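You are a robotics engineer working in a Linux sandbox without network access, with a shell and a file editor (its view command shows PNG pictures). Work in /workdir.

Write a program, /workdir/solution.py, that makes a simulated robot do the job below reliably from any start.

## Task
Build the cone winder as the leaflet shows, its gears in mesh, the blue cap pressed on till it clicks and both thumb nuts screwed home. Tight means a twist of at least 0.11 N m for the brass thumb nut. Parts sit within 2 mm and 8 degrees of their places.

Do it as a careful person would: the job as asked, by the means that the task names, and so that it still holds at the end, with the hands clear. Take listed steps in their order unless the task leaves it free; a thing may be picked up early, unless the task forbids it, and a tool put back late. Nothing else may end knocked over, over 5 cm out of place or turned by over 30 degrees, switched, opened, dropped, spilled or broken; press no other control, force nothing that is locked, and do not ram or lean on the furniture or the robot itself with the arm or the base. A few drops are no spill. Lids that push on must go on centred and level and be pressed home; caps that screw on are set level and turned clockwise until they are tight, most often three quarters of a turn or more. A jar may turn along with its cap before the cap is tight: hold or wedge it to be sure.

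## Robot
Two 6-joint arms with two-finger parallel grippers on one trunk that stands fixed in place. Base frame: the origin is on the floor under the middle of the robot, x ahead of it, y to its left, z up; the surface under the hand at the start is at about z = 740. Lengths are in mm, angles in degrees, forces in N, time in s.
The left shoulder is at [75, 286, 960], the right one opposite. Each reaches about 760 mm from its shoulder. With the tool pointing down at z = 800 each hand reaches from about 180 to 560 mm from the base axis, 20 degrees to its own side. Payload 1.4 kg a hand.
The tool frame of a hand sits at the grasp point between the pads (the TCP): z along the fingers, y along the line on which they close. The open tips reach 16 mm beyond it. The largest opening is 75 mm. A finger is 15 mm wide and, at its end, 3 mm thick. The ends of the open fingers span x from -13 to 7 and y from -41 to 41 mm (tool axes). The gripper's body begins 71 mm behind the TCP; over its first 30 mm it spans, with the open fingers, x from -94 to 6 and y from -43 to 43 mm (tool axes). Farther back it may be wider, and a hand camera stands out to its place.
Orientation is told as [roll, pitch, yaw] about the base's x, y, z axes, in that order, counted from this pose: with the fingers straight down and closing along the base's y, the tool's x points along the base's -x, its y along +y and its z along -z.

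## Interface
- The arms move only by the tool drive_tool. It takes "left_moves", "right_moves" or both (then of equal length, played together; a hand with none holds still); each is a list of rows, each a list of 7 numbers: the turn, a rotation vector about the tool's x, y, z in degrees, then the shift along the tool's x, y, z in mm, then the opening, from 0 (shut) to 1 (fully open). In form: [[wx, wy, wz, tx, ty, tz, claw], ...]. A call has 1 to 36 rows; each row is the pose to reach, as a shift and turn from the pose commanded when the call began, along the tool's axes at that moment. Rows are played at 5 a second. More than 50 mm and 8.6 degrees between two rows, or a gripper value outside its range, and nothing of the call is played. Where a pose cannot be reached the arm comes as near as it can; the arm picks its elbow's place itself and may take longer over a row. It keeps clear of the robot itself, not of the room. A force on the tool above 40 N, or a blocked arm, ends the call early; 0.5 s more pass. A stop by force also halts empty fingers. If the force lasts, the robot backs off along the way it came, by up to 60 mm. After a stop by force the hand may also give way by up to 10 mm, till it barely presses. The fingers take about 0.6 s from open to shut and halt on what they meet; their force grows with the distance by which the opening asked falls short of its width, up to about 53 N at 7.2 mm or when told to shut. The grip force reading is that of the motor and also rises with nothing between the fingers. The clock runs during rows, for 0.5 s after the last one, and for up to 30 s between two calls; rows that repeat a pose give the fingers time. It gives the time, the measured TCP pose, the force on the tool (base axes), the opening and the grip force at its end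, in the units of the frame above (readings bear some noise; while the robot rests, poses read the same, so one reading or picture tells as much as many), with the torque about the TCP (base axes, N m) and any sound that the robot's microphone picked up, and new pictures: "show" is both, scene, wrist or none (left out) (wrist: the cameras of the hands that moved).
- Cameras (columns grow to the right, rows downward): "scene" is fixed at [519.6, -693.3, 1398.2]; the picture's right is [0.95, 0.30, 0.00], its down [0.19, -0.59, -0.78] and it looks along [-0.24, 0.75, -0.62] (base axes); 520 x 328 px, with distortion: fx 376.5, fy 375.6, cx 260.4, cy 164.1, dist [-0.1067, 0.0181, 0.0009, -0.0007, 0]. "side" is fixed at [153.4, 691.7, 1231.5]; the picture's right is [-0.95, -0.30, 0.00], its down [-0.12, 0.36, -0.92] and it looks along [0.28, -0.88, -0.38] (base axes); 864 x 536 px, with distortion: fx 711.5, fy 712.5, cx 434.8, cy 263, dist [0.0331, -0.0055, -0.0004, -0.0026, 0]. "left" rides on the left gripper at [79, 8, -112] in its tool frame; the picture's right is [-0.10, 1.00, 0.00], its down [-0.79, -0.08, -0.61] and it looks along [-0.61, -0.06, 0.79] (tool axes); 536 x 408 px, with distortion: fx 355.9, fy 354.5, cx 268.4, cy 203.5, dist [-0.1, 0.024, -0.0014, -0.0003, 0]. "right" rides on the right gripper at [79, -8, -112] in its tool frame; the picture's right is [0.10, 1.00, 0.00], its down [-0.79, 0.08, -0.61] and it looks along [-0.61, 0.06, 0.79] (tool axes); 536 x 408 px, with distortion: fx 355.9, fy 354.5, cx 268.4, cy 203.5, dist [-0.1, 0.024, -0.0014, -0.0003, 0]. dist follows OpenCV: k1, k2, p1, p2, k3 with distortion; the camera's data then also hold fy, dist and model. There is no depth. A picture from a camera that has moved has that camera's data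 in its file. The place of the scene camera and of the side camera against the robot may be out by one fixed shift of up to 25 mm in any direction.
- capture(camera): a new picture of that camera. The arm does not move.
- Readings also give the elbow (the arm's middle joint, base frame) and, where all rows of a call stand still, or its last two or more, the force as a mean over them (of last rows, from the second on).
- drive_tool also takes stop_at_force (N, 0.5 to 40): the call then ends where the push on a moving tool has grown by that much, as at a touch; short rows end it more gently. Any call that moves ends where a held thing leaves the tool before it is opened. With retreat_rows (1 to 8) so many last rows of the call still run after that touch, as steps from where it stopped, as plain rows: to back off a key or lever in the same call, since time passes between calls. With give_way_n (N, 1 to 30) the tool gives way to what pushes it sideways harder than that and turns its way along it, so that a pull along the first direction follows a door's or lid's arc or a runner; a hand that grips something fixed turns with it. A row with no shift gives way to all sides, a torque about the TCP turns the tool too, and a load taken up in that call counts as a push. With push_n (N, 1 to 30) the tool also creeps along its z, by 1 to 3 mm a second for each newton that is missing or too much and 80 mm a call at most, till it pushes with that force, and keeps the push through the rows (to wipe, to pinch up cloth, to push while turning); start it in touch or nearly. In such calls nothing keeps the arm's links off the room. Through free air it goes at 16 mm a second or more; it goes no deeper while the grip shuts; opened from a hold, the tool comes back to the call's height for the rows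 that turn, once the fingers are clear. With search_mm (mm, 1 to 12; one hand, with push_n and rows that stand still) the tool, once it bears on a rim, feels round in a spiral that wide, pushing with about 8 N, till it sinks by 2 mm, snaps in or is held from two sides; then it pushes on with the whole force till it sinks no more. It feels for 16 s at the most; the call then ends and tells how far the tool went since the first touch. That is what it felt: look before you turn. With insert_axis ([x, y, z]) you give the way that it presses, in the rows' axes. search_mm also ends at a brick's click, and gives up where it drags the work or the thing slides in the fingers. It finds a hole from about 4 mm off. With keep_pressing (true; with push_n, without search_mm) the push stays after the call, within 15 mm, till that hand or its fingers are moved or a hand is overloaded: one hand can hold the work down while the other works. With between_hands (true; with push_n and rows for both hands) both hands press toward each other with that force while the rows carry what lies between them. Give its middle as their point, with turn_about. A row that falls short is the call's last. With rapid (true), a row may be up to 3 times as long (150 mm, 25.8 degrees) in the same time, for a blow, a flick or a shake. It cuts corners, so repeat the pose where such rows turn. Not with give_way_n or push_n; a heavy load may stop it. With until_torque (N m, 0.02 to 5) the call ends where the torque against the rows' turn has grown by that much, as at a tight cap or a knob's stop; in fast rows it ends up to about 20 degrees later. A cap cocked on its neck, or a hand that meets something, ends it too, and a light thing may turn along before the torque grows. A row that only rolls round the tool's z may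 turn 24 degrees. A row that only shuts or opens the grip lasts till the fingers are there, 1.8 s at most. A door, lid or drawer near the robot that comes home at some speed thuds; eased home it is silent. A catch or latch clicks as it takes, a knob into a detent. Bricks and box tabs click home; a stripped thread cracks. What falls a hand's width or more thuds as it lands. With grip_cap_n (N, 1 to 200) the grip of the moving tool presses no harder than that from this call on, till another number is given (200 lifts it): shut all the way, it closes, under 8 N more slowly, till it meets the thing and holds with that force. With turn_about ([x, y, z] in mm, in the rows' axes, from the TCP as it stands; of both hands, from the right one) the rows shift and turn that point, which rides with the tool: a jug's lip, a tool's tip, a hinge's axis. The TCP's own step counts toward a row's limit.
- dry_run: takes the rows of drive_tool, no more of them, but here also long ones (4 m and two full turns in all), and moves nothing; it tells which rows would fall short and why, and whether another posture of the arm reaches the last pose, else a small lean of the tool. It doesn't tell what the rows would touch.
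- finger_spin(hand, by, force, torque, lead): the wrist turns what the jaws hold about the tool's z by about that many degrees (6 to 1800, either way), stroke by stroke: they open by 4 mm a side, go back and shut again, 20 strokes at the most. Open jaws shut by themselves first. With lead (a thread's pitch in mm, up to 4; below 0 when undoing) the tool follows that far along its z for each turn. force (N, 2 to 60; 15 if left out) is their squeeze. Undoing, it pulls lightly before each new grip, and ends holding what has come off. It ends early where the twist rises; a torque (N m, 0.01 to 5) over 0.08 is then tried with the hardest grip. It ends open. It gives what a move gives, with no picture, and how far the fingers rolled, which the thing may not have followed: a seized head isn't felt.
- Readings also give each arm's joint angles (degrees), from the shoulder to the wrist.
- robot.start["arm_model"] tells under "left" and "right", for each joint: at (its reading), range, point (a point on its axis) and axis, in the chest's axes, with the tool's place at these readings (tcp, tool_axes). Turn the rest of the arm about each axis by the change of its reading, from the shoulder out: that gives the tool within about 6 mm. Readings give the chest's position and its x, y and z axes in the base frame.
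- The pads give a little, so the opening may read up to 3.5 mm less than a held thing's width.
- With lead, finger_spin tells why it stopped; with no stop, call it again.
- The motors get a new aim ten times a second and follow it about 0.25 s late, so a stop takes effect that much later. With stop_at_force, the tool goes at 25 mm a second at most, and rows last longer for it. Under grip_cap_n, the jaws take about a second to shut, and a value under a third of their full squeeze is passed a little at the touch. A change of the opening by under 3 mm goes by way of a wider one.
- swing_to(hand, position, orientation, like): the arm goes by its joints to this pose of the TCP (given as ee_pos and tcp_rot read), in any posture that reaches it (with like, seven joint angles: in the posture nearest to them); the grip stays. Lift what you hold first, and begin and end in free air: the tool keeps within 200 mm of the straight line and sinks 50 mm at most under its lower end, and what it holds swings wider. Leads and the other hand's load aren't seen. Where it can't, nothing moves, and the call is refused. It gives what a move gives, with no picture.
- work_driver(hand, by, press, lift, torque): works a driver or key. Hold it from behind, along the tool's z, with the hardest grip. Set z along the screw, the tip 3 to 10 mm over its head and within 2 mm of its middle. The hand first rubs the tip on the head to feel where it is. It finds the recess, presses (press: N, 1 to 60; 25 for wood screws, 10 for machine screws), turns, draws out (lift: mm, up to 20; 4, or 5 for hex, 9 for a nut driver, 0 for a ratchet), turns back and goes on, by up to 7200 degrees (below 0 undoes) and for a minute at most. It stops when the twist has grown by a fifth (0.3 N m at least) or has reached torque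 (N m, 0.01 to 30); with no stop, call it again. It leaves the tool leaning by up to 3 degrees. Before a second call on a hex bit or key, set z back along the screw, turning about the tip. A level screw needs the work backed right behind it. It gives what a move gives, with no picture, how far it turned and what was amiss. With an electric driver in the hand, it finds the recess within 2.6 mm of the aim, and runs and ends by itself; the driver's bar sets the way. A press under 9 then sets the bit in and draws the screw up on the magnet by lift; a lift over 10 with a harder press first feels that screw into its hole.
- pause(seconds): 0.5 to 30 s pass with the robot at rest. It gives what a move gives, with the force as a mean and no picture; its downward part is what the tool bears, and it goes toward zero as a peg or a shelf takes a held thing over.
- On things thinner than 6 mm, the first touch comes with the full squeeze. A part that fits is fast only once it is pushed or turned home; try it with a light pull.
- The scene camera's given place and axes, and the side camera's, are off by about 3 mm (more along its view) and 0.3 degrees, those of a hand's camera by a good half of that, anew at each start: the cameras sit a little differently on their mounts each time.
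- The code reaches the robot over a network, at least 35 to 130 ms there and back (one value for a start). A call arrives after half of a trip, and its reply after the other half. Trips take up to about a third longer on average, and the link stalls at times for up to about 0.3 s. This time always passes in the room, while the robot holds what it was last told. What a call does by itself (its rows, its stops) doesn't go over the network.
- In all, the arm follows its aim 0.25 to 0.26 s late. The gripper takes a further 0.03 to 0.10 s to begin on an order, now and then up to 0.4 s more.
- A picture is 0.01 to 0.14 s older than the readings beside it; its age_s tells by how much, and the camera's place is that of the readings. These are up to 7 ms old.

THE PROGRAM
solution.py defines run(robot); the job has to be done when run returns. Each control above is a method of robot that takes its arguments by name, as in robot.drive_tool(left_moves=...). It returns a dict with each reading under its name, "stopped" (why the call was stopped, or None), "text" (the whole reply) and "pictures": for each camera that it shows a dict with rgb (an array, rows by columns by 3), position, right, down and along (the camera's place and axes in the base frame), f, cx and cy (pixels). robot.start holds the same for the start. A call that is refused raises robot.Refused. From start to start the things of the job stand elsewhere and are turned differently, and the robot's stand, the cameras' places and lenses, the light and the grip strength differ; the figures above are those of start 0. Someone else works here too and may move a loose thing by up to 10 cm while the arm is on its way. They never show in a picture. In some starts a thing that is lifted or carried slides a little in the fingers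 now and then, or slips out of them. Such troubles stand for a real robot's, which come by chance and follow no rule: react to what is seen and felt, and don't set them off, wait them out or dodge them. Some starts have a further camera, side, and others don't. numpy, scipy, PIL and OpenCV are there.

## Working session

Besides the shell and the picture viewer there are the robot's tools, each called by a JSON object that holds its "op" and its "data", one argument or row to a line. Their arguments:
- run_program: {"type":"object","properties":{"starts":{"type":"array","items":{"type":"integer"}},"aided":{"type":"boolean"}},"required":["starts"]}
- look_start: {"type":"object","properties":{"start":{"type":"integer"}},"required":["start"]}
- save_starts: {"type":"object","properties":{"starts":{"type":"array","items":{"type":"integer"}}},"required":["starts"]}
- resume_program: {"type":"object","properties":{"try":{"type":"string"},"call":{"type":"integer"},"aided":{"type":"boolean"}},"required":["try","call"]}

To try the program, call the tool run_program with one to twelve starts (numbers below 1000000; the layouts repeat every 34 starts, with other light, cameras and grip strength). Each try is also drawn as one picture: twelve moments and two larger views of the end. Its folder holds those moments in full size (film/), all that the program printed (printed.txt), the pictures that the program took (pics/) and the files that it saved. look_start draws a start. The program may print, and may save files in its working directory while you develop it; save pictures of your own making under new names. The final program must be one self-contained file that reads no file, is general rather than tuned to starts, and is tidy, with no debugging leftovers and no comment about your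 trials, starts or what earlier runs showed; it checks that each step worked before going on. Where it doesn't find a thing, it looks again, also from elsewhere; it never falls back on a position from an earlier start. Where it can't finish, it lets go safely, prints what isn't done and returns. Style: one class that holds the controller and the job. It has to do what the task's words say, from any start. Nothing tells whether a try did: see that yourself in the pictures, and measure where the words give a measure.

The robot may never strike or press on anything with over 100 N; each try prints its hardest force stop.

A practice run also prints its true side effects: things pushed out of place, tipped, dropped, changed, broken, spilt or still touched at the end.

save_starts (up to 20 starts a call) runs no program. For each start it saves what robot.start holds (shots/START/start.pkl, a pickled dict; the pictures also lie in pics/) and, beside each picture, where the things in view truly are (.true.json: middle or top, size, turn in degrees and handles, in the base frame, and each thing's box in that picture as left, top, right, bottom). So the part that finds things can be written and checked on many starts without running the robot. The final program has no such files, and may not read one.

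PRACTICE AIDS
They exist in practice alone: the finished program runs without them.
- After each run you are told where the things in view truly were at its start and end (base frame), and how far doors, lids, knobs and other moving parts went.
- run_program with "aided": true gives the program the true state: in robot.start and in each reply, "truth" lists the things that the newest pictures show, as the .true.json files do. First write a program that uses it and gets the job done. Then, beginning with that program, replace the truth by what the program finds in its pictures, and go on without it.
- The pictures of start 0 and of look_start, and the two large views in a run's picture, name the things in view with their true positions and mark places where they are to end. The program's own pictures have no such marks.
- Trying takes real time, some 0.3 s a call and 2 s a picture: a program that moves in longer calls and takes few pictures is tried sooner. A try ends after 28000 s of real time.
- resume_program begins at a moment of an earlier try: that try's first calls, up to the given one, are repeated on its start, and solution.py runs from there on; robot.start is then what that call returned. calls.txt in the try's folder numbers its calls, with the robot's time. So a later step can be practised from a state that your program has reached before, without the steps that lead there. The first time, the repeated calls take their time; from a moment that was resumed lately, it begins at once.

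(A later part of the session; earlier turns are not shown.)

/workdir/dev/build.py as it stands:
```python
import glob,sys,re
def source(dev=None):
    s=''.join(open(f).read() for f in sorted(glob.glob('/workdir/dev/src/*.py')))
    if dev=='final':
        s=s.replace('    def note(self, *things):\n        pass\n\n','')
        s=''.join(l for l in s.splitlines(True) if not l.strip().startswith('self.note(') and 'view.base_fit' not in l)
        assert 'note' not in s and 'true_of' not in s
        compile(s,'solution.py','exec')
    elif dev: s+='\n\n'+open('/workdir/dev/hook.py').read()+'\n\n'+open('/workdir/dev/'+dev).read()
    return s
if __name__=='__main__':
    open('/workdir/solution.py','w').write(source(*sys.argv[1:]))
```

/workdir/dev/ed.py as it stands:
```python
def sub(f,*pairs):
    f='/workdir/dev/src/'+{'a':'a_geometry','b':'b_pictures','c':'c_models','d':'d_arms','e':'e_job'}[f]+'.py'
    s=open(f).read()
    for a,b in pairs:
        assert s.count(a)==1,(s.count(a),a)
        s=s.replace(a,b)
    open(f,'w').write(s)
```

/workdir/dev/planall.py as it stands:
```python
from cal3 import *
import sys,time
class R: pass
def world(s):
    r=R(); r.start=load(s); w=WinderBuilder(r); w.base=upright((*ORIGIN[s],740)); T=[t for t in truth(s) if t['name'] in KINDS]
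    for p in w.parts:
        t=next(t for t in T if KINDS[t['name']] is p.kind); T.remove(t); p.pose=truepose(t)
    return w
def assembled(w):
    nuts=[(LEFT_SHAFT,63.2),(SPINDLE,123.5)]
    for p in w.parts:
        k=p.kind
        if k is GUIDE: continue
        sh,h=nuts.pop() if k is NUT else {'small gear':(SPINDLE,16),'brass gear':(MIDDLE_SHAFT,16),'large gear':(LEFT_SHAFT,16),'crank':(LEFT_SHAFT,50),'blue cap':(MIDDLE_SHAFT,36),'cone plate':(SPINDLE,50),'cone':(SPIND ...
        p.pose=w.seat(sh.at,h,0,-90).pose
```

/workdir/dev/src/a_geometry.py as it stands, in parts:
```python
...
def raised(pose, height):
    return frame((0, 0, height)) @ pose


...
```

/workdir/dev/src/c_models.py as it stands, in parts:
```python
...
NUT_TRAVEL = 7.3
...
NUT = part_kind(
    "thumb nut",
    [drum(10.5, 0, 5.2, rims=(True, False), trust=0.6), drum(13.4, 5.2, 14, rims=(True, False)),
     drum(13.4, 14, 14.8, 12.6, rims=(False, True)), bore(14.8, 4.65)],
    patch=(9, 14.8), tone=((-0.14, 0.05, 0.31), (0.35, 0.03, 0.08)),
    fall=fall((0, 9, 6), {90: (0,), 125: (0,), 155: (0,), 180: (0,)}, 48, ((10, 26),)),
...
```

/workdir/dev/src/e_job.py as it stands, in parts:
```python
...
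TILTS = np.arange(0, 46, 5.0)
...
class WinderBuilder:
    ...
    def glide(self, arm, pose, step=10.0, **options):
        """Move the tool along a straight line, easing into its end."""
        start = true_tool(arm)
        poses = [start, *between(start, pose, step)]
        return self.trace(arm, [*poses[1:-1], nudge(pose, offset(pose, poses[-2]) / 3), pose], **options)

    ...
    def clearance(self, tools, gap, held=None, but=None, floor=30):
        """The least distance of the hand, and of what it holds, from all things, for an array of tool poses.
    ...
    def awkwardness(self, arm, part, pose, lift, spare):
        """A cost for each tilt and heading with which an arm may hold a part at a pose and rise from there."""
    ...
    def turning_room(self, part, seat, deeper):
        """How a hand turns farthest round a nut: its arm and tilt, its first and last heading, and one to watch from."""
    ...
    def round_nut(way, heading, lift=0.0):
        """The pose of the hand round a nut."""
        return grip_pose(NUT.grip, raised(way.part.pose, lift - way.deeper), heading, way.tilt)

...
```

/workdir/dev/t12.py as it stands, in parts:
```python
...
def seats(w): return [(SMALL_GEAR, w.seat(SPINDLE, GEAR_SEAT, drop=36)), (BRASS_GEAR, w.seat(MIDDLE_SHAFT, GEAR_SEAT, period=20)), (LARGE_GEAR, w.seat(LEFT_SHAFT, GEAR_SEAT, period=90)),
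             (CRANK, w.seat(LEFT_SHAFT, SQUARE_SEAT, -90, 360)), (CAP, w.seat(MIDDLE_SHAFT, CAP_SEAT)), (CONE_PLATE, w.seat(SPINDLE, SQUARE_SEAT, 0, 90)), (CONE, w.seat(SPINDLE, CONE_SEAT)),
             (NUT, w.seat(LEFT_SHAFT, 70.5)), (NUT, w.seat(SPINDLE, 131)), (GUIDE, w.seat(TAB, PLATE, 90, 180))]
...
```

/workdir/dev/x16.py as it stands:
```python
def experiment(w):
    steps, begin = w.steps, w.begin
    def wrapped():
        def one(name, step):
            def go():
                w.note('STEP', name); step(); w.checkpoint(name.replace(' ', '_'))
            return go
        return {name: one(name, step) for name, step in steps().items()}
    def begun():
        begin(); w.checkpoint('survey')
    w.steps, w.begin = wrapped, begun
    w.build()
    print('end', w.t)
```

```bash
cd /workdir/dev; python - <<'E'
from ed import sub
sub('e',('''        self.glide(arm, raised(target, 2), step=8)
''','''        self.glide(arm, raised(target, 2), step=8)
        self.glide(arm, target)
'''),('''self.round_nut(way, heading), 2.0)''','''self.round_nut(way, heading), 1.6)'''))
E
cat t12.py | head -30; cat > t20.py <<'E'
from t12 import *
import time
def job(s):
    w=world(s); out='%d %s'%(s,ORIGIN[s])
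    for kind,seat in seats(w):
        part=[p for p in w.parts if p.kind is kind and not p.seated][0]
        part.pose,part.seated=seat.pose,True
        if kind is NUT:
            seat.sinks=NUT_TRAVEL
            deeper=3.5*(seat.top>100)
            way=w.turning_room(part,seat,deeper); part.pose=raised(seat.pose,-7.3)
            tools=np.array([w.round_nut(way,h) for h in np.arange(way.first,way.last-1,-6)])
            out+=' | %s t%d %d..%d w%d room %.1f'%(way.arm.side[0],way.tilt,way.first,way.last,way.watch,w.clearance(tools,44,but=part).min())
            out+=' '+str([(int(t),max(int((np.maximum(w.awkwardness(a,part,seat.pose,20,18),w.awkwardness(a,part,raised(seat.pose,-7.3-deeper),0,18))[k]<4).sum())*6 for a in w.arms)) for k,t in enumerate(TILTS) if t%10==5]) if deeper else ''
    return out
seen=set()
for s in range(34):
    if tuple(ORIGIN[s]) in seen: continue
    seen.add(tuple(ORIGIN[s])); print(job(s),flush=True)
E
export OMP_NUM_THREADS=1 OPENBLAS_NUM_THREADS=1; python t20.py
```

```text
from planall import *
import _sol
from multiprocessing import Pool
def seats(w): return [(SMALL_GEAR, w.seat(SPINDLE, GEAR_SEAT, drop=36)), (BRASS_GEAR, w.seat(MIDDLE_SHAFT, GEAR_SEAT, period=20)), (LARGE_GEAR, w.seat(LEFT_SHAFT, GEAR_SEAT, period=90)),
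             (CRANK, w.seat(LEFT_SHAFT, SQUARE_SEAT, -90, 360)), (CAP, w.seat(MIDDLE_SHAFT, CAP_SEAT)), (CONE_PLATE, w.seat(SPINDLE, SQUARE_SEAT, 0, 90)), (CONE, w.seat(SPINDLE, CONE_SEAT)),
             (NUT, w.seat(LEFT_SHAFT, 70.5)), (NUT, w.seat(SPINDLE, 131)), (GUIDE, w.seat(TAB, PLATE, 90, 180))]
def job(s):
    w=world(s); out='%d %s'%(s,ORIGIN[s])
    for kind,seat in seats(w):
        P=[(w.plan_mounting(p,seat),p) for p in w.parts if p.kind is kind and not p.seated]; plan,part=min(P,key=lambda x:x[0].cost)
        keep=_sol.SURROUNDINGS,_sol.TRUNK; _sol.SURROUNDINGS=shape(block(1,1,0,1,at=(900,0))); _sol.TRUNK=shape(keep[1].solids[0])
        old=w.plan_mounting(part,seat); _sol.SURROUNDINGS,_sol.TRUNK=keep
        out+=' %s%d:%.0f'%(plan.arm.side[0],plan.tilt,plan.cost)+('(was %.0f)'%old.cost if plan.cost>old.cost+.3 else '')
        part.pose,part.seated=seat.pose,True
    return out
if __name__=='__main__':
    for r in Pool(2).imap(job,range(34)): print(r,flush=True)
0 (465, -27) | l t15 24..-114 w24 room 6.7 | r t10 78..-60 w78 room 10.5 [(5, 60), (15, 180), (25, 174), (35, 174), (45, 162)]
2 (565, -127) | r t45 90..-24 w72 room 5.0 | r t35 84..-54 w84 room 10.1 [(5, 0), (15, 0), (25, 72), (35, 120), (45, 132)]
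4 (565, -27) | r t45 78..-12 w72 room 6.6 | r t45 84..-36 w84 room 10.1 [(5, 0), (15, 0), (25, 0), (35, 78), (45, 114)]
11 (465, -77) | r t15 114..-24 w114 room 6.7 | r t10 72..-66 w72 room 10.5 [(5, 216), (15, 210), (25, 186), (35, 174), (45, 174)]
12 (515, -27) | l t25 30..-96 w30 room 5.6 | r t30 96..-42 w96 room 10.2 [(5, 0), (15, 0), (25, 96), (35, 132), (45, 144)]
19 (515, -77) | r t35 102..-18 w102 room 6.5 | r t15 90..-48 w90 room 10.4 [(5, 0), (15, 36), (25, 132), (35, 144), (45, 156)]
```

```bash
cd /workdir/dev; python build.py x16.py
```

```text
(no output)
```

{"op": "run_program", "data": {
  "starts": [91,92,93,94,97,98],
  "aided": true
}}

```text
start 91: the program ran to its end; ended at 911 s after 519 calls; force stops 0; side effects: none; picture: runs/035_start91/film.png
truly, at the start (base frame, mm): large gear wheel middle [562.0, 107.0, 763.0], turned -74.0 degrees; brass gear wheel middle [574.0, -277.0, 749.0], turned -77.0 degrees; small gear wheel middle [478.0, -263.0, 762.0], turned -83.0 degrees; crank handle middle [455.0, 114.0, 766.0], turned -72.0 degrees; cone plate middle [344.0, -120.0, 746.0], turned -79.0 degrees; winding cone middle [295.0, -208.0, 770.0], turned -101.0 degrees; yarn guide middle [539.0, -363.0, 787.0], turned -114.0 degrees; brass thumb nut middle [333.0, 52.0, 747.0], turned -74.0 degrees; brass thumb nut middle [373.0, -42.0, 747.0], turned -101.0 degrees; blue cap middle [394.0, 27.0, 747.0], turned -76.0 degrees; black peg middle [430.0, 295.0, 761.0], turned -90.0 degrees; black peg middle [430.0, 255.0, 761.0], turned -90.0 degrees; black peg middle [470.0, 295.0, 761.0], turned -90.0 degrees; black peg middle [470.0, 255.0, 761.0], turned -90.0 degrees; black peg middle [430.0, 215.0, 761.0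], turned -90.0 degrees; black peg middle [510.0, 295.0, 761.0], turned -90.0 degrees
truly, at the end (base frame, mm): large gear wheel middle [515.0, -24.0, 779.0], turned -90.0 degrees; brass gear wheel middle [515.0, -85.0, 765.0], turned -33.0 degrees; small gear wheel middle [515.0, -123.0, 778.0], turned -83.0 degrees; crank handle middle [515.0, 1.0, 816.0], turned -90.0 degrees; cone plate middle [515.0, -123.0, 796.0], turned -83.0 degrees; winding cone middle [515.0, -122.0, 832.0], turned -29.0 degrees; yarn guide middle [473.0, -163.0, 801.0], turned -90.0 degrees; brass thumb nut middle [515.0, -123.0, 870.0], turned -83.0 degrees; brass thumb nut middle [515.0, -24.0, 810.0], turned -120.0 degrees; blue cap middle [515.0, -85.0, 782.0], turned -21.0 degrees; black peg middle [430.0, 295.0, 761.0], turned -90.0 degrees; black peg middle [430.0, 255.0, 761.0], turned -90.0 degrees; black peg middle [470.0, 295.0, 761.0], turned -90.0 degrees; black peg middle [430.0, 215.0, 761.0], turned -90.0 degrees; black peg middle [470.0, 255.0, 761.0], turned -90.0 degrees; black peg middle [510.0, 295.0, 761.0], turned -90.0 degrees
end 910.8

start 92: the program ran to its end; ended at 1069 s after 693 calls; force stops 0; side effects: none; picture: runs/035_start92/film.png
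truly, at the start (base frame, mm): large gear wheel middle [577.0, 159.0, 763.0], turned -89.0 degrees; brass gear wheel middle [606.0, -188.0, 749.0], turned -82.0 degrees; small gear wheel middle [515.0, -181.0, 762.0], turned -87.0 degrees; crank handle middle [474.0, 67.0, 766.0], turned -117.0 degrees; cone plate middle [388.0, -126.0, 746.0], turned -100.0 degrees; winding cone middle [496.0, -250.0, 770.0], turned -114.0 degrees; yarn guide middle [548.0, -315.0, 787.0], turned -110.0 degrees; brass thumb nut middle [382.0, 77.0, 747.0], turned -67.0 degrees; brass thumb nut middle [412.0, -29.0, 747.0], turned -92.0 degrees; blue cap middle [400.0, 194.0, 747.0], turned -83.0 degrees; black peg middle [480.0, 345.0, 761.0], turned -90.0 degrees; black peg middle [480.0, 305.0, 761.0], turned -90.0 degrees; black peg middle [520.0, 345.0, 761.0], turned -90.0 degrees; black peg middle [480.0, 265.0, 761.0], turned -90.0 degrees; black peg middle [520.0, 305.0, 761.0], turned -90.0 degrees; black peg middle [520.0, 265.0, 761.0], turned -90.0 degrees
truly, at the end (base frame, mm): large gear wheel middle [565.0, 26.0, 779.0], turned -90.0 degrees; brass gear wheel middle [565.0, -34.0, 765.0], turned -71.0 degrees; small gear wheel middle [565.0, -73.0, 778.0], turned -89.0 degrees; crank handle middle [565.0, 51.0, 816.0], turned -91.0 degrees; cone plate middle [565.0, -73.0, 796.0], turned -87.0 degrees; winding cone middle [565.0, -73.0, 832.0], turned -113.0 degrees; yarn guide middle [523.0, -114.0, 801.0], turned -91.0 degrees; brass thumb nut middle [565.0, -73.0, 870.0], turned -68.0 degrees; brass thumb nut middle [565.0, 26.0, 810.0], turned -98.0 degrees; blue cap middle [565.0, -35.0, 782.0], turned -129.0 degrees; black peg middle [480.0, 345.0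, 761.0], turned -90.0 degrees; black peg middle [480.0, 305.0, 761.0], turned -90.0 degrees; black peg middle [480.0, 265.0, 761.0], turned -90.0 degrees; black peg middle [520.0, 345.0, 761.0], turned -90.0 degrees; black peg middle [520.0, 305.0, 761.0], turned -90.0 degrees; black peg middle [520.0, 265.0, 761.0], turned -90.0 degrees
end 1068.7

start 93: the program ran to its end; ended at 1095 s after 696 calls; force stops 0; side effects: none; picture: runs/035_start93/film.png
truly, at the start (base frame, mm): large gear wheel middle [587.0, 165.0, 763.0], turned -91.0 degrees; brass gear wheel middle [591.0, -239.0, 749.0], turned -73.0 degrees; small gear wheel middle [501.0, -168.0, 762.0], turned -95.0 degrees; crank handle middle [474.0, 120.0, 766.0], turned -104.0 degrees; cone plate middle [402.0, -66.0, 746.0], turned -68.0 degrees; winding cone middle [366.0, -189.0, 770.0], turned -118.0 degrees; yarn guide middle [414.0, -260.0, 787.0], turned -88.0 degrees; brass thumb nut middle [416.0, 84.0, 747.0], turned -100.0 degrees; brass thumb nut middle [427.0, 25.0, 747.0], turned -116.0 degrees; blue cap middle [369.0, 115.0, 747.0], turned -84.0 degrees; black peg middle [480.0, 345.0, 761.0], turned -90.0 degrees; black peg middle [480.0, 305.0, 761.0], turned -90.0 degrees; black peg middle [520.0, 345.0, 761.0], turned -90.0 degrees; black peg middle [480.0, 265.0, 761.0], turned -90.0 degrees; black peg middle [520.0, 305.0, 761.0], turned -90.0 degrees; black peg middle [520.0, 265.0, 761.0], turned -90.0 degrees
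truly, at the end (base frame, mm): large gear wheel middle [565.0, 26.0, 779.0], turned -91.0 degrees; brass gear wheel middle [565.0, -34.0, 765.0], turned -49.0 degrees; small gear wheel middle [565.0, -73.0, 778.0], turned -96.0 degrees; crank handle middle [565.0, 50.0, 816.0], turned -91.0 degrees; cone plate middle [565.0, -72.0, 796.0], turned -5.0 degrees; winding cone middle [565.0, -73.0, 832.0], turned -83.0 degrees; yarn guide middle [523.0, -113.0, 801.0], turned -92.0 degrees; brass thumb nut middle [565.0, -73.0, 870.0], turned -94.0 degrees; brass thumb nut middle [565.0, 26.0, 810.0], turned -120.0 degrees; blue cap middle [565.0, -35.0, 782.0], turned -98.0 degrees; black peg middle [480.0, 345.0, 761.0], turned -90.0 degrees; black peg middle [480.0, 305.0, 761.0], turned -90.0 degrees; black peg middle [480.0, 265.0, 761.0], turned -90.0 degrees; black peg middle [520.0, 345.0, 761.0], turned -90.0 degrees; black peg middle [520.0, 305.0, 761.0], turned -90.0 degrees; black peg middle [520.0, 265.0, 761.0], turned -90.0 degrees
end 1095.1

start 94: the program ran to its end; ended at 889 s after 509 calls; force stops 0; side effects: none; picture: runs/035_start94/film.png
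truly, at the start (base frame, mm): large gear wheel middle [455.0, 125.0, 763.0], turned -94.0 degrees; brass gear wheel middle [513.0, -293.0, 749.0], turned -70.0 degrees; small gear wheel middle [410.0, -250.0, 762.0], turned -97.0 degrees; crank handle middle [354.0, 98.0, 766.0], turned -103.0 degrees; cone plate middle [329.0, -143.0, 746.0], turned -89.0 degrees; winding cone middle [303.0, -223.0, 770.0], turned -80.0 degrees; yarn guide middle [416.0, -359.0, 787.0], turned -120.0 degrees; brass thumb nut middle [290.0, -12.0, 747.0], turned -95.0 degrees; brass thumb nut middle [364.0, -56.0, 747.0], turned -70.0 degrees; blue cap middle [260.0, 33.0, 747.0], turned -96.0 degrees; black peg middle [380.0, 295.0, 761.0], turned -90.0 degrees; black peg middle [380.0, 255.0, 761.0], turned -90.0 degrees; black peg middle [380.0, 215.0, 761.0], turned -90.0 degrees; black peg middle [420.0, 295.0, 761.0], turned -90.0 degrees; black peg middle [420.0, 255.0, 761.0], turned -90.0 degrees; black peg middle [420.0, 215.0, 761.0], turned -90.0 degrees
truly, at the end (base frame, mm): large gear wheel middle [465.0, -24.0, 779.0], turned -93.0 degrees; brass gear wheel middle [465.0, -85.0, 765.0], turned -6.0 degrees; small gear wheel middle [465.0, -123.0, 778.0], turned -96.0 degrees; crank handle middle [466.0, 1.0, 816.0], turned -92.0 degrees; cone plate middle [465.0, -123.0, 796.0], turned -6.0 degrees; winding cone middle [465.0, -122.0, 832.0], turned -128.0 degrees; yarn guide middle [423.0, -163.0, 801.0], turned 90.0 degrees; brass thumb nut middle [465.0, -122.0, 870.0], turned -148.0 degrees; brass thumb nut middle [465.0, -24.0, 810.0], turned -69.0 degrees; blue cap middle [465.0, -85.0, 782.0], turned -125.0 degrees; black peg middle [380.0, 295.0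, 761.0], turned -90.0 degrees; black peg middle [420.0, 295.0, 761.0], turned -90.0 degrees; black peg middle [460.0, 295.0, 761.0], turned -90.0 degrees; black peg middle [460.0, 255.0, 761.0], turned -90.0 degrees; black peg middle [500.0, 295.0, 761.0], turned -90.0 degrees; black peg middle [460.0, 215.0, 761.0], turned -90.0 degrees
end 888.8

start 97: the program ran to its end; ended at 958 s after 565 calls; force stops 0; side effects: none; picture: runs/035_start97/film.png
truly, at the start (base frame, mm): large gear wheel middle [557.0, 126.0, 763.0], turned -80.0 degrees; brass gear wheel middle [535.0, -302.0, 749.0], turned -78.0 degrees; small gear wheel middle [514.0, -235.0, 762.0], turned -81.0 degrees; crank handle middle [404.0, 94.0, 766.0], turned -77.0 degrees; cone plate middle [342.0, -81.0, 746.0], turned -81.0 degrees; winding cone middle [376.0, -225.0, 770.0], turned -84.0 degrees; yarn guide middle [432.0, -305.0, 787.0], turned -54.0 degrees; brass thumb nut middle [373.0, -6.0, 747.0], turned -98.0 degrees; brass thumb nut middle [472.0, 61.0, 747.0], turned -105.0 degrees; blue cap middle [320.0, 68.0, 747.0], turned -61.0 degrees; black peg middle [430.0, 295.0, 761.0], turned -90.0 degrees; black peg middle [430.0, 255.0, 761.0], turned -90.0 degrees; black peg middle [470.0, 295.0, 761.0], turned -90.0 degrees; black peg middle [470.0, 255.0, 761.0], turned -90.0 degrees; black peg middle [430.0, 215.0, 761.0], turned -90.0 degrees; black peg middle [510.0, 295.0, 761.0], turned -90.0 degrees
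truly, at the end (base frame, mm): large gear wheel middle [515.0, -24.0, 779.0], turned -87.0 degrees; brass gear wheel middle [515.0, -85.0, 765.0], turned -34.0 degrees; small gear wheel middle [515.0, -123.0, 778.0], turned -90.0 degrees; crank handle middle [515.0, 1.0, 816.0], turned -88.0 degrees; cone plate middle [515.0, -123.0, 796.0], turned -3.0 degrees; winding cone middle [515.0, -122.0, 832.0], turned 142.0 degrees; yarn guide middle [473.0, -163.0, 801.0], turned -91.0 degrees; brass thumb nut middle [515.0, -24.0, 810.0], turned -99.0 degrees; brass thumb nut middle [515.0, -123.0, 870.0], turned -116.0 degrees; blue cap middle [515.0, -85.0, 782.0], turned -8.0 degrees; black peg middle [430.0, 295.0, 761.0], turned -90.0 degrees; black peg middle [430.0, 255.0, 761.0], turned -90.0 degrees; black peg middle [470.0, 295.0, 761.0], turned -90.0 degrees; black peg middle [470.0, 255.0, 761.0], turned -90.0 degrees; black peg middle [430.0, 215.0, 761.0], turned -90.0 degrees; black peg middle [510.0, 295.0, 761.0], turned -90.0 degrees
end 957.4

start 98: the program ran to its end; ended at 922 s after 530 calls; force stops 0; side effects: none; picture: runs/035_start98/film.png
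truly, at the start (base frame, mm): large gear wheel middle [575.0, 100.0, 763.0], turned -82.0 degrees; brass gear wheel middle [569.0, -273.0, 749.0], turned -77.0 degrees; small gear wheel middle [490.0, -274.0, 762.0], turned -97.0 degrees; crank handle middle [435.0, 136.0, 766.0], turned -103.0 degrees; cone plate middle [384.0, -123.0, 746.0], turned -58.0 degrees; winding cone middle [355.0, -225.0, 770.0], turned -76.0 degrees; yarn guide middle [360.0, -311.0, 787.0], turned -102.0 degrees; brass thumb nut middle [407.0, 26.0, 747.0], turned -109.0 degrees; brass thumb nut middle [366.0, -36.0, 747.0], turned -59.0 degrees; blue cap middle [286.0, -3.0, 747.0], turned -126.0 degrees; black peg middle [430.0, 215.0, 761.0], turned -90.0 degrees; black peg middle [430.0, 255.0, 761.0], turned -90.0 degrees; black peg middle [470.0, 215.0, 761.0], turned -90.0 degrees; black peg middle [470.0, 255.0, 761.0], turned -90.0 degrees; black peg middle [430.0, 295.0, 761.0], turned -90.0 degrees; black peg middle [510.0, 215.0, 761.0], turned -90.0 degrees
truly, at the end (base frame, mm): large gear wheel middle [515.0, -24.0, 779.0], turned -91.0 degrees; brass gear wheel middle [515.0, -85.0, 765.0], turned -26.0 degrees; small gear wheel middle [515.0, -123.0, 778.0], turned -98.0 degrees; crank handle middle [514.0, 1.0, 816.0], turned -90.0 degrees; cone plate middle [515.0, -123.0, 796.0], turned -11.0 degrees; winding cone middle [515.0, -122.0, 832.0], turned 150.0 degrees; yarn guide middle [473.0, -163.0, 801.0], turned 89.0 degrees; brass thumb nut middle [515.0, -24.0, 810.0], turned -111.0 degrees; brass thumb nut middle [515.0, -123.0, 870.0], turned -74.0 degrees; blue cap middle [515.0, -85.0, 782.0], turned -126.0 degrees; black peg middle [430.0,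 295.0, 761.0], turned -90.0 degrees; black peg middle [430.0, 255.0, 761.0], turned -90.0 degrees; black peg middle [470.0, 295.0, 761.0], turned -90.0 degrees; black peg middle [470.0, 255.0, 761.0], turned -90.0 degrees; black peg middle [430.0, 215.0, 761.0], turned -90.0 degrees; black peg middle [510.0, 295.0, 761.0], turned -90.0 degrees
end 921.8
```

```bash
cd /workdir/dev; python brief.py 035; for s in 92 94; do sed -n '/STEP nut over the cone/,/CHECKPOINT/p' ../runs/035_start$s/log.txt | grep -v "look\|ROBOT" | cut -c1-130 | sed -n '6,60p' | awk 'NR<14 || NR>30'; done
```

```text
035_start91 907/1217 small:r20 x (.65 0.2) brass:r10 x (.67 0.8) large:l25 x (.29 0.1) (.69 0.5) crank:l20 x (.48 0.6) cap:r10 x (.71 0.3) plate:r25 x (.65 -0.7) cone:r20 xx (.69 0.6) n.crank:r25 xx (.52 0.2) n.cone:r15 x (.69 0.2) guide:r0 xx (.63 3.) crank's turn:
    [84 150/264] TROUBLE the large gear doesn't sit on its seat
035_start92 1064/1328 small:r30 x (.62 0.1) brass:r40 x (.68 0.6) large:l30 x (.71 0.7) crank:l30 xx (.62 1.9) cap:r35 x (.68 -0.2) plate:r30 xo (.72 -0.6) cone:r30 x (.71 0.6) n.crank:l35 xo (.64 0.2) n.cone:r30 xo (.56 -0.) guide:r0 xx (.52 6.3) (.47 0.4) crank's turn:
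035_start93 1091/1322 small:r30 x (.62 -0.1) brass:r40 x (.61 0.4) large:l30 xx (.69 0.5) crank:l30 x (.62 1.) cap:r35 r35 xol35 x (.71 -0.5) plate:r30 x (.59 -0.5) cone:r25 x (.63 0.7) n.crank:l35 x (.63 -0.2) n.cone:r30 x (.61 -1.4) guide:r0 x (.57 2.1) crank's turn:
    [156 245/444] TROUBLE the blue cap didn't click
    [156 245/448] set down [474.3 -25.3 740. ] 35.12 0.08 -6.08 3.04
    [157 251/457]   ROBOT ['heard: pop']
035_start94 885/1168 small:r15 x (.62 0.5) brass:r5 x (.62 1.6) large:l20 x (.71 0.7) crank:l15 xo (.55 1.1) cap:r5 x (.65 -0.6) plate:r25 x (.54 -0.2) cone:r0 xxx (.62 2.2) n.crank:r15 x (.59 1.2) n.cone:r10 x (.57 -0.4) guide:r0 x (.51 2.5) crank's turn:
035_start97 953/1253 small:r20 x (.64 0.4) brass:r10 x (.63 1.8) large:l30 l25 l25 l25 x (.74 0.3) crank:l20 xo (.53 2.2) cap:r10 x (.65 0.5) plate:r25 x (.63 -0.3) cone:r20 x (.56 1.6) n.crank:r25 x (.63 0.4) n.cone:r35 x (.57 -1.1) guide:r0 x (.52 3.) crank's turn:
    [62 116/191] TROUBLE the large gear isn't where it was
035_start98 918/1208 small:r20 x (.56 0.4) brass:r10 x (.58 0.7) large:l35 xxxx (.70 0.4) crank:l30 x (.61 1.4) cap:r10 x (.69 0.5) plate:r25 x (.62 0.1) cone:r20 r20 x (.58 1.) n.crank:r25 x (.53 0.1) n.cone:r20 x (.66 -0.7) guide:r0 x (.48 5.2) (.34 0.1) (.38 0.1) crank's turn:
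    [523 910/1200] TROUBLE the yarn guide doesn't sit on its seat
[458 703/965] held 23.90 0.63 43.88 [ 0.2  0.1 -0.2 -0.2 -1.3 -0. ] T494,-71,894 y-68 t1 f886;565,26,810 y-98 t0 f803
[460 704/969] held 23.90 0.68 47.72 [ 0.1  0.  -0.  -0.  -0.  -0. ] T563,-69,900 y-68 t1 f892;565,26,810 y-98 t0 f803
[465 711/977]   hole 0 0 [-0.3 -0.8] [ 0.1 -0.6] 1.59
[466 713/981]   rubbed [3.5 1. ] 6.13
[467 714/982]   lowered to 130.90 [ 3.1  0.9 -1.4  0.1 -0.7  0.2] [-4.2, -3.0, -2.8] 23.90
[470 716/986] seated thumb nut 0.56 49.78 [ 0.2 -0.1 -0.  -0.1  0.2 -0.2] T565,-73,878 y-67 t0 f870;565,26,810 y-98 t0 f803
[470 716/987] turning right 45.00 90.00 -42.00 90.00
[476 726/996]   nut 0.31 [0.5 0.  7.5] 7.25 T565,-73,878 y-67 t0 f870;565,26,810 y-98 t0 f803
[481 735/1006]   stroke [4.  3.4 0.5] [-7.3, -5.5, -0.1] 24.30
[486 742/1013]   nut 0.32 [0.4 0.  7.1] 6.80 T565,-73,877 y161 t0 f870;565,26,810 y-98 t0 f803
[488 749/1021]   stroke [ 2.4  4.9 -0.2] [-6.9, -5.5, 0.2] 24.40
[494 757/1030]   nut 0.52 [ 0.5 -0.   5.1] 5.58 T565,-73,877 y26 t0 f869;565,26,810 y-98 t0 f803
[499 766/1039]   stroke [ 3.8  3.8 -0.5] [-5.2, -4.1, -0.7] 24.40
[595 923/1192]   stroke [3.6 3.9 1.4] [-2.0, -1.7, 0.1] 24.30
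[601 931/1199]   nut 0.58 [0.2 0.  0.1] 0.25 T565,-73,872 y116 t0 f864;565,26,810 y-98 t0 f803
[605 939/1208]   stroke [3.2 4.  0.7] [-3.9, -4.3, -0.3] 24.00
[611 947/1215]   nut 0.64 [0.6 0.1 0. ] 0.02 T565,-73,872 y-19 t0 f864;565,26,810 y-98 t0 f803
[616 957/1225]   stroke [3.1 2.5 0.3] [-7.2, -5.9, -0.7] 24.10
[622 966/1231]   nut 0.64 [ 0.6 -0.  -0.7] -0.40 T565,-73,871 y-154 t0 f864;565,26,810 y-98 t0 f803
[627 974/1239]   stroke [3.2 3.7 1.4] [-5.1, -4.4, -0.5] 24.40
[633 982/1247]   nut 0.63 [ 0.5 -0.1 -1.1] -0.80 T565,-73,871 y71 t0 f863;565,26,810 y-98 t0 f803
[636 990/1256]   stroke [3.4 3.6 0.5] [-5.6, -6.0, -1.9] 24.40
[642 998/1263]   nut 0.62 [ 0.6 -0.  -1.4] -1.16 T565,-73,870 y-64 t0 f863;565,26,810 y-98 t0 f803
[647 1004/1268]   stroke [-0.7  0.1  0. ] [-4.2, -0.7, 0.3] 25.60
[652 1008/1272]   nut 0.62 [ 0.4 -0.1 -1.7] -1.46 T565,-73,870 y-68 t0 f863;565,26,810 y-98 t0 f803
[655 1012/1276]   stroke [-0.7 -0.5 -0.3] [-5.6, -1.1, -2.5] 24.40
[660 1016/1280]   nut 0.60 [ 0.5 -0.  -1.2] -1.29 T565,-73,870 y-68 t0 f863;565,26,810 y-98 t0 f803
[661 1018/1281] CHECKPOINT nut_over_the_cone
[348 585/858]   wider 0.49 37.02 [ 0.6  1.   0.8  0.2 -0.2 -0. ]
[350 589/863] held 25.10 0.75 56.41 [ 0.5  0.  -0.6 -0.1  0.  -0. ] T468,-121,898 y-149 t1 f890;465,-24,810 y-69 t0 f803
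[353 593/869]   hole 0 0 [ 1.3 -0.4] [ 1.3 -0.5] 5.42
[354 594/870]   lowered to 130.90 [ 1.5 -0.7 -0.8 -0.1 -0.3 -0.3] [-7.1, -2.0, -4.0] 25.00
[357 597/874] seated thumb nut 0.57 48.06 [  0.4  -0.4  -0.4  -0.1   0.1 -53.8] T465,-122,878 y-149 t0 f870;465,-24,810 y-69 t0 f8
[357 597/875] turning right 5.00 60.00 -78.00 60.00
[360 603/881]   nut 0.57 [ 0.4 -0.4  6.9] 6.88 T465,-122,878 y-149 t0 f870;465,-24,810 y-69 t0 f803
[363 610/889]   stroke [ 1.6  0.2 -1.6] [4.6, 2.1, 2.7] 24.50
[367 616/895]   nut 0.58 [ 0.3 -0.5  6.5] 6.48 T465,-122,877 y79 t0 f870;465,-24,810 y-69 t0 f803
[370 624/903]   stroke [ 2.  -1.2 -1.4] [3.8, 1.0, 2.4] 24.50
[374 631/908]   nut 0.57 [ 0.3 -0.5  6.3] 6.16 T465,-122,877 y-56 t0 f869;465,-24,810 y-69 t0 f803
[376 637/914]   stroke [ 1.9  0.  -2.2] [2.5, 1.1, 2.2] 24.60
[380 644/918]   nut 0.58 [ 0.4 -0.3  5.7] 5.70 T465,-122,876 y168 t0 f869;465,-24,810 y-69 t0 f803
[433 759/1023]   nut 0.58 [ 0.2 -0.2  1.7] 1.60 T465,-122,872 y35 t0 f864;465,-24,810 y-69 t0 f803
[435 765/1031]   stroke [ 1.8 -2.1 -0.7] [6.1, 1.8, 0.7] 24.70
[439 771/1038]   nut 0.58 [ 0.2 -0.2  1.3] 1.24 T465,-122,872 y-101 t0 f864;465,-24,810 y-69 t0 f803
[441 778/1045]   stroke [ 1.4 -1.6 -0.3] [6.9, 2.3, -0.5] 24.40
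[446 786/1053]   nut 0.59 [ 0.  -0.2  0.8] 0.80 T465,-122,871 y125 t0 f864;465,-24,810 y-69 t0 f803
[448 793/1063]   stroke [ 1.4 -2.1 -1.1] [2.2, 1.5, -0.8] 24.40
[452 800/1070]   nut 0.54 [ 0.1 -0.  -0. ] 0.13 T465,-122,871 y-10 t0 f863;465,-24,810 y-69 t0 f803
[454 806/1077]   stroke [ 1.8 -1.4 -0.4] [4.4, 0.4, 1.0] 24.20
[458 812/1084]   nut 0.51 [ 0.1 -0.3 -0.1] -0.05 T465,-122,870 y-144 t0 f863;465,-24,810 y-69 t0 f803
[460 815/1088]   stroke [ 0.7  0.2 -0.3] [2.5, 1.8, 1.7] 24.20
[463 817/1091]   nut 0.50 [ 0.1 -0.3 -0.3] -0.19 T465,-122,870 y-149 t0 f863;465,-24,810 y-69 t0 f803
[465 820/1094]   stroke [ 1.1  0.6 -0.6] [1.8, 1.0, 1.7] 24.20
[470 823/1099]   nut 0.51 [ 0.1 -0.2 -0.1] -0.14 T465,-122,870 y-148 t0 f863;465,-24,810 y-69 t0 f803
[471 825/1100] CHECKPOINT nut_over_the_cone
```

```bash
cd /workdir/dev; ls; wc -l src/*.py; cat build.py
```

```text
_sol.py
ba.pkl
ba.py
ba2.pkl
ba2.py
base.py
bases.pkl
brief.py
build.py
cal.py
cal0.pkl
cal2.py
cal3.py
calq.py
ck1.py
common.py
d0.txt
d1.txt
det0.pkl
det1.pkl
detect.py
dims.py
drops.pkl
drops.py
e1.py
e2.py
e3.py
e4.py
e_job_v1.bak
ed.py
ev1.pkl
ev1.py
ev2.py
ev3.py
ev4.py
ev5.py
ev6.py
ev6_0.txt
final_v1.py
fing.py
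holetest.py
hook.py
kin.py
lag.py
lag2.py
lag3.py
last.sh
lib.py
n1.py
p1.py
p2.py
p3.py
p4.py
p5.py
p6.py
planall.py
replay.py
sheet.py
sq.pkl
sq1.py
sq2.py
sq3.py
src
src_bak1
src_bak2
src_bak3
src_bak4
stiff.py
t1.py
t10.py
t11.py
t12.py
t13.py
t14.py
t15.py
t16.py
t17.py
t18.py
t19.py
t2.py
t20.py
t3.py
t4.py
t5.py
t6.py
t7.py
t8.py
t9.py
tones.py
vis.py
w1.py
w2.py
x1.py
x10.py
x11.py
x12.py
x13.py
x14.py
x15.py
x16.py
x17.py
x18.py
x19.py
x2.py
x3.py
x4.py
x5.py
x6.py
x7.py
x8.py
x9.py
   272 src/a_geometry.py
   314 src/b_pictures.py
   213 src/c_models.py
   140 src/d_arms.py
  1086 src/e_job.py
  2025 total
import glob,sys,re
def source(dev=None):
    s=''.join(open(f).read() for f in sorted(glob.glob('/workdir/dev/src/*.py')))
    if dev=='final':
        s=s.replace('    def note(self, *things):\n        pass\n\n','')
        s=''.join(l for l in s.splitlines(True) if not l.strip().startswith('self.note(') and 'view.base_fit' not in l)
        assert 'note' not in s and 'true_of' not in s
        compile(s,'solution.py','exec')
    elif dev: s+='\n\n'+open('/workdir/dev/hook.py').read()+'\n\n'+open('/workdir/dev/'+dev).read()
    return s
if __name__=='__main__':
    open('/workdir/solution.py','w').write(source(*sys.argv[1:]))
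```

```bash
cd /workdir/dev; cat src/d_arms.py
```

```text
# ---------------------------------------------------------------- the arms

JOINTS = [0, 1, 3, 4, 5, 6]
FRICTION = np.array([0.22, 0.65, 0.55, 0.4, 0.3, 0.27])
MOST_SAG = 2.5
LINK_MASSES = np.array([0, 1.2, 1.0, 0.45, 0.4, 0.7])
# The errors of an arm, as mean and spread: joint zeros, sag per N m, backlash, the tool's seat,
# the arm's own place, and a last small error that changes with the posture.
ERROR_MEAN = np.r_[np.zeros(6), 0, 0, 0, 0.6, 0.2, 0, -0.2, 0, 0, 0, -0.1, -0.05, np.zeros(15)]
LOCAL_SPREAD = np.r_[[0.5] * 3, [0.12] * 3]
ERROR_SPREAD = np.r_[[2.0] * 6, 0.01, 0.1, 0.15, 0.4, 0.4, 0.01, 0.12, 0.03, 0.05, 0.05, 0.1, 0.1,
                     [0.8] * 3, [0.2] * 3, 20, 20, 1.5, LOCAL_SPREAD]


def read_pose(reply, side):
    axes = Rotation.from_euler("xyz", reply[side + "_tcp_rot"], degrees=True).as_matrix()
    return frame(reply[side + "_ee_pos"], axes @ FINGERS_DOWN)


def camera_pose(picture):
    return frame(picture["position"], np.c_[picture["right"], picture["down"], picture["along"]])


def make_arm(start, side):
    model = start["arm_model"][side]
    points, axes = np.array(model["point"])[JOINTS], np.array(model["axis"])[JOINTS]
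    axes /= np.linalg.norm(axes, axis=1)[:, None]
    twists = np.zeros((6, 4, 4))
    twists[:, :3, :3] = np.cross(np.eye(3), axes[:, None])
    twists[:, :3, 3] = np.cross(points, axes)
    reading = read_pose(start, side)
    mount = inverse(reading) @ camera_pose(start["pictures"][side])
    return Record(side=side, outward=1 if side == "left" else -1, points=points, axes=axes, twists=twists,
                  chest=frame(start["chest position"], np.transpose(start["chest axes"])),
                  zero=np.array(model["at"])[JOINTS], limits=np.array(model["range"])[JOINTS],
                  flange=frame(model["tcp"], np.transpose(model["tool_axes"])), given_mount=mount, mount=mount,
                  joints=np.array(model["at"])[JOINTS], command=reading, sides=np.zeros(6), sag=np.zeros(6), opening=WIDEST,
                  gap=WIDEST, errors=ERROR_MEAN.copy(), spread=spread_of(*ERROR_SPREAD), last_look=np.zeros(6),
                  calibrated=False, parked=False, held=None)


def forward(arm, joints):
    """The tool's pose for joint angles (or arrays of them), with the joints' places and axes."""
    motion = np.broadcast_to(arm.chest, np.shape(joints)[:-1] + (4, 4))
    angles = np.radians(joints - arm.zero)[..., None, None]
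    points, axes = [], []
    for k, twist in enumerate(arm.twists):
        points.append(motion[..., :3, :3] @ arm.points[k] + motion[..., :3, 3])
        axes.append(motion[..., :3, :3] @ arm.axes[k])
        angle = angles[..., k, :, :]
        motion = motion @ (np.eye(4) + np.sin(angle) * twist + (1 - np.cos(angle)) * (twist @ twist))
    return motion @ arm.flange, np.stack(points, -2), np.stack(axes, -2)


def solve(arm, poses, joints=None):
    """Joint angles that bring the tool to the poses, or as near as it gets."""
    if joints is None:
        place = poses[..., :2, 3] - arm.points[0, :2]
        bearing = np.degrees(np.arctan2(place[..., 1], place[..., 0]))
        roll = wrap(bearing - np.degrees(np.arctan2(-poses[..., 0, 1], poses[..., 1, 1])))
        joints = np.stack(np.broadcast_arrays(-arm.outward * bearing, 35.0, 90.0, 35.0, 90.0, -arm.outward * roll), -1)
    for _ in range(25):
        tools, points, axes = forward(arm, joints)
        miss = offset(tools, poses) * [1, 1, 1, 4, 4, 4]
        if np.abs(miss).max() < 0.005:
            break
        slope = np.concatenate([np.radians(np.cross(axes, tools[..., None, :3, 3] - points)), 4 * axes], -1)
        step = np.linalg.solve(slope @ np.swapaxes(slope, -1, -2) + 0.01 * np.eye(6), slope @ miss[..., None])[..., 0]
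        joints = joints + step * 20 / np.maximum(np.abs(step).max(-1, keepdims=True), 20)
        joints[..., 2] = np.maximum(joints[..., 2], 18)
    return joints


def weight_torques(arm, joints):
    tools, points, axes = forward(arm, joints)
    middles = points.copy()
    middles[..., 1:3, :] = (points[..., 1:3, :] + points[..., 2:4, :]) / 2
    middles[..., 3:5, :] = points[..., 4:6, :]
    middles[..., 5, :] = (tools @ [-35, 0, -110, 1])[..., :3]
    borne = np.triu(np.ones((6, 6))) * LINK_MASSES
    levers = borne @ middles - borne.sum(1)[:, None] * points
    return (axes * np.cross(levers, [0, 0, -9.81e-3])).sum(-1)


def small_motions(steps):
    poses = np.zeros(steps.shape[:-1] + (4, 4)) + np.eye(4)
    cross = np.cross(np.eye(3), np.radians(steps[..., None, 3:]))
    poses[..., :3, :3] += cross + cross @ cross / 2
    poses[..., :3, 3] = steps[..., :3]
    return poses


def true_tool(arm, joints=None, sides=None, errors=None):
    """Where the tool truly is when the joints read so, after moving toward these sides."""
    joints = arm.joints if joints is None else joints
    sides = arm.sides if sides is None else sides
    errors = arm.errors if errors is None else errors
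    bent = joints + errors[..., :6] + errors[..., 6:12] * weight_torques(arm, joints) + errors[..., 12:18] * sides
    tools = forward(arm, bent)[0] @ small_motions(errors[..., 18:24] + errors[..., 27:33])
    tools[..., :3, 3] += errors[..., 24:27]
    return tools


def aim(arm, poses, sides=0.0, joints=None):
    """The joint readings at which the tool truly has the poses."""
    joints = solve(arm, poses, joints)
    for _ in range(2):
        joints = solve(arm, poses @ inverse(true_tool(arm, joints, sides)) @ forward(arm, joints)[0], joints)
    return joints


def strain(arm, poses):
    """A cost for each pose that grows as the arm nears full stretch, full fold or a joint's end; above 100 out of reach."""
    joints = aim(arm, poses)
    points = forward(arm, joints)[1]
    full = np.linalg.norm(np.diff(arm.points[1:4], axis=0), axis=1).sum()
    stretch = np.linalg.norm(points[..., 3, :] - points[..., 1, :], axis=-1) / full
    room = np.minimum(joints - arm.limits[:, 0], arm.limits[:, 1] - joints).min(-1)
    missed = np.abs(offset(true_tool(arm, joints, 0.0), poses)).max(-1) > 0.5
    return (np.interp(stretch, (0.9, 0.96, 0.985, 0.99), (0, 1, 5, 200)) + np.interp(room, (3, 5, 15), (200, 3, 0))
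            + np.interp(joints[..., 2], (138, 144, 148), (0, 4, 200)) + 200 * missed)


def between(start, end, step_mm=45.0, step_deg=8.0):
    """Evenly spaced poses from after start up to end."""
    step = offset(start, end)
    count = max(1, int(np.ceil(max(np.linalg.norm(step[:3]) / step_mm, np.linalg.norm(step[3:]) / step_deg))))
    return [nudge(start, step * k / count) for k in range(1, count + 1)]


def joint_path(arm, stops, fineness=1):
    """Joint readings that lead through poses, in steps of a row or a part of it."""
    joints = aim(arm, np.array(stops))
    path = [joints[0]]
    for first, last, start, end in zip(joints, joints[1:], stops, stops[1:]):
        count = int(max(np.abs(last - first).max() / 7, np.linalg.norm(offset(start, end)[:3]) / 35)) + 1
        path.extend(np.linspace(first, last, fineness * count + 1)[1:])
```

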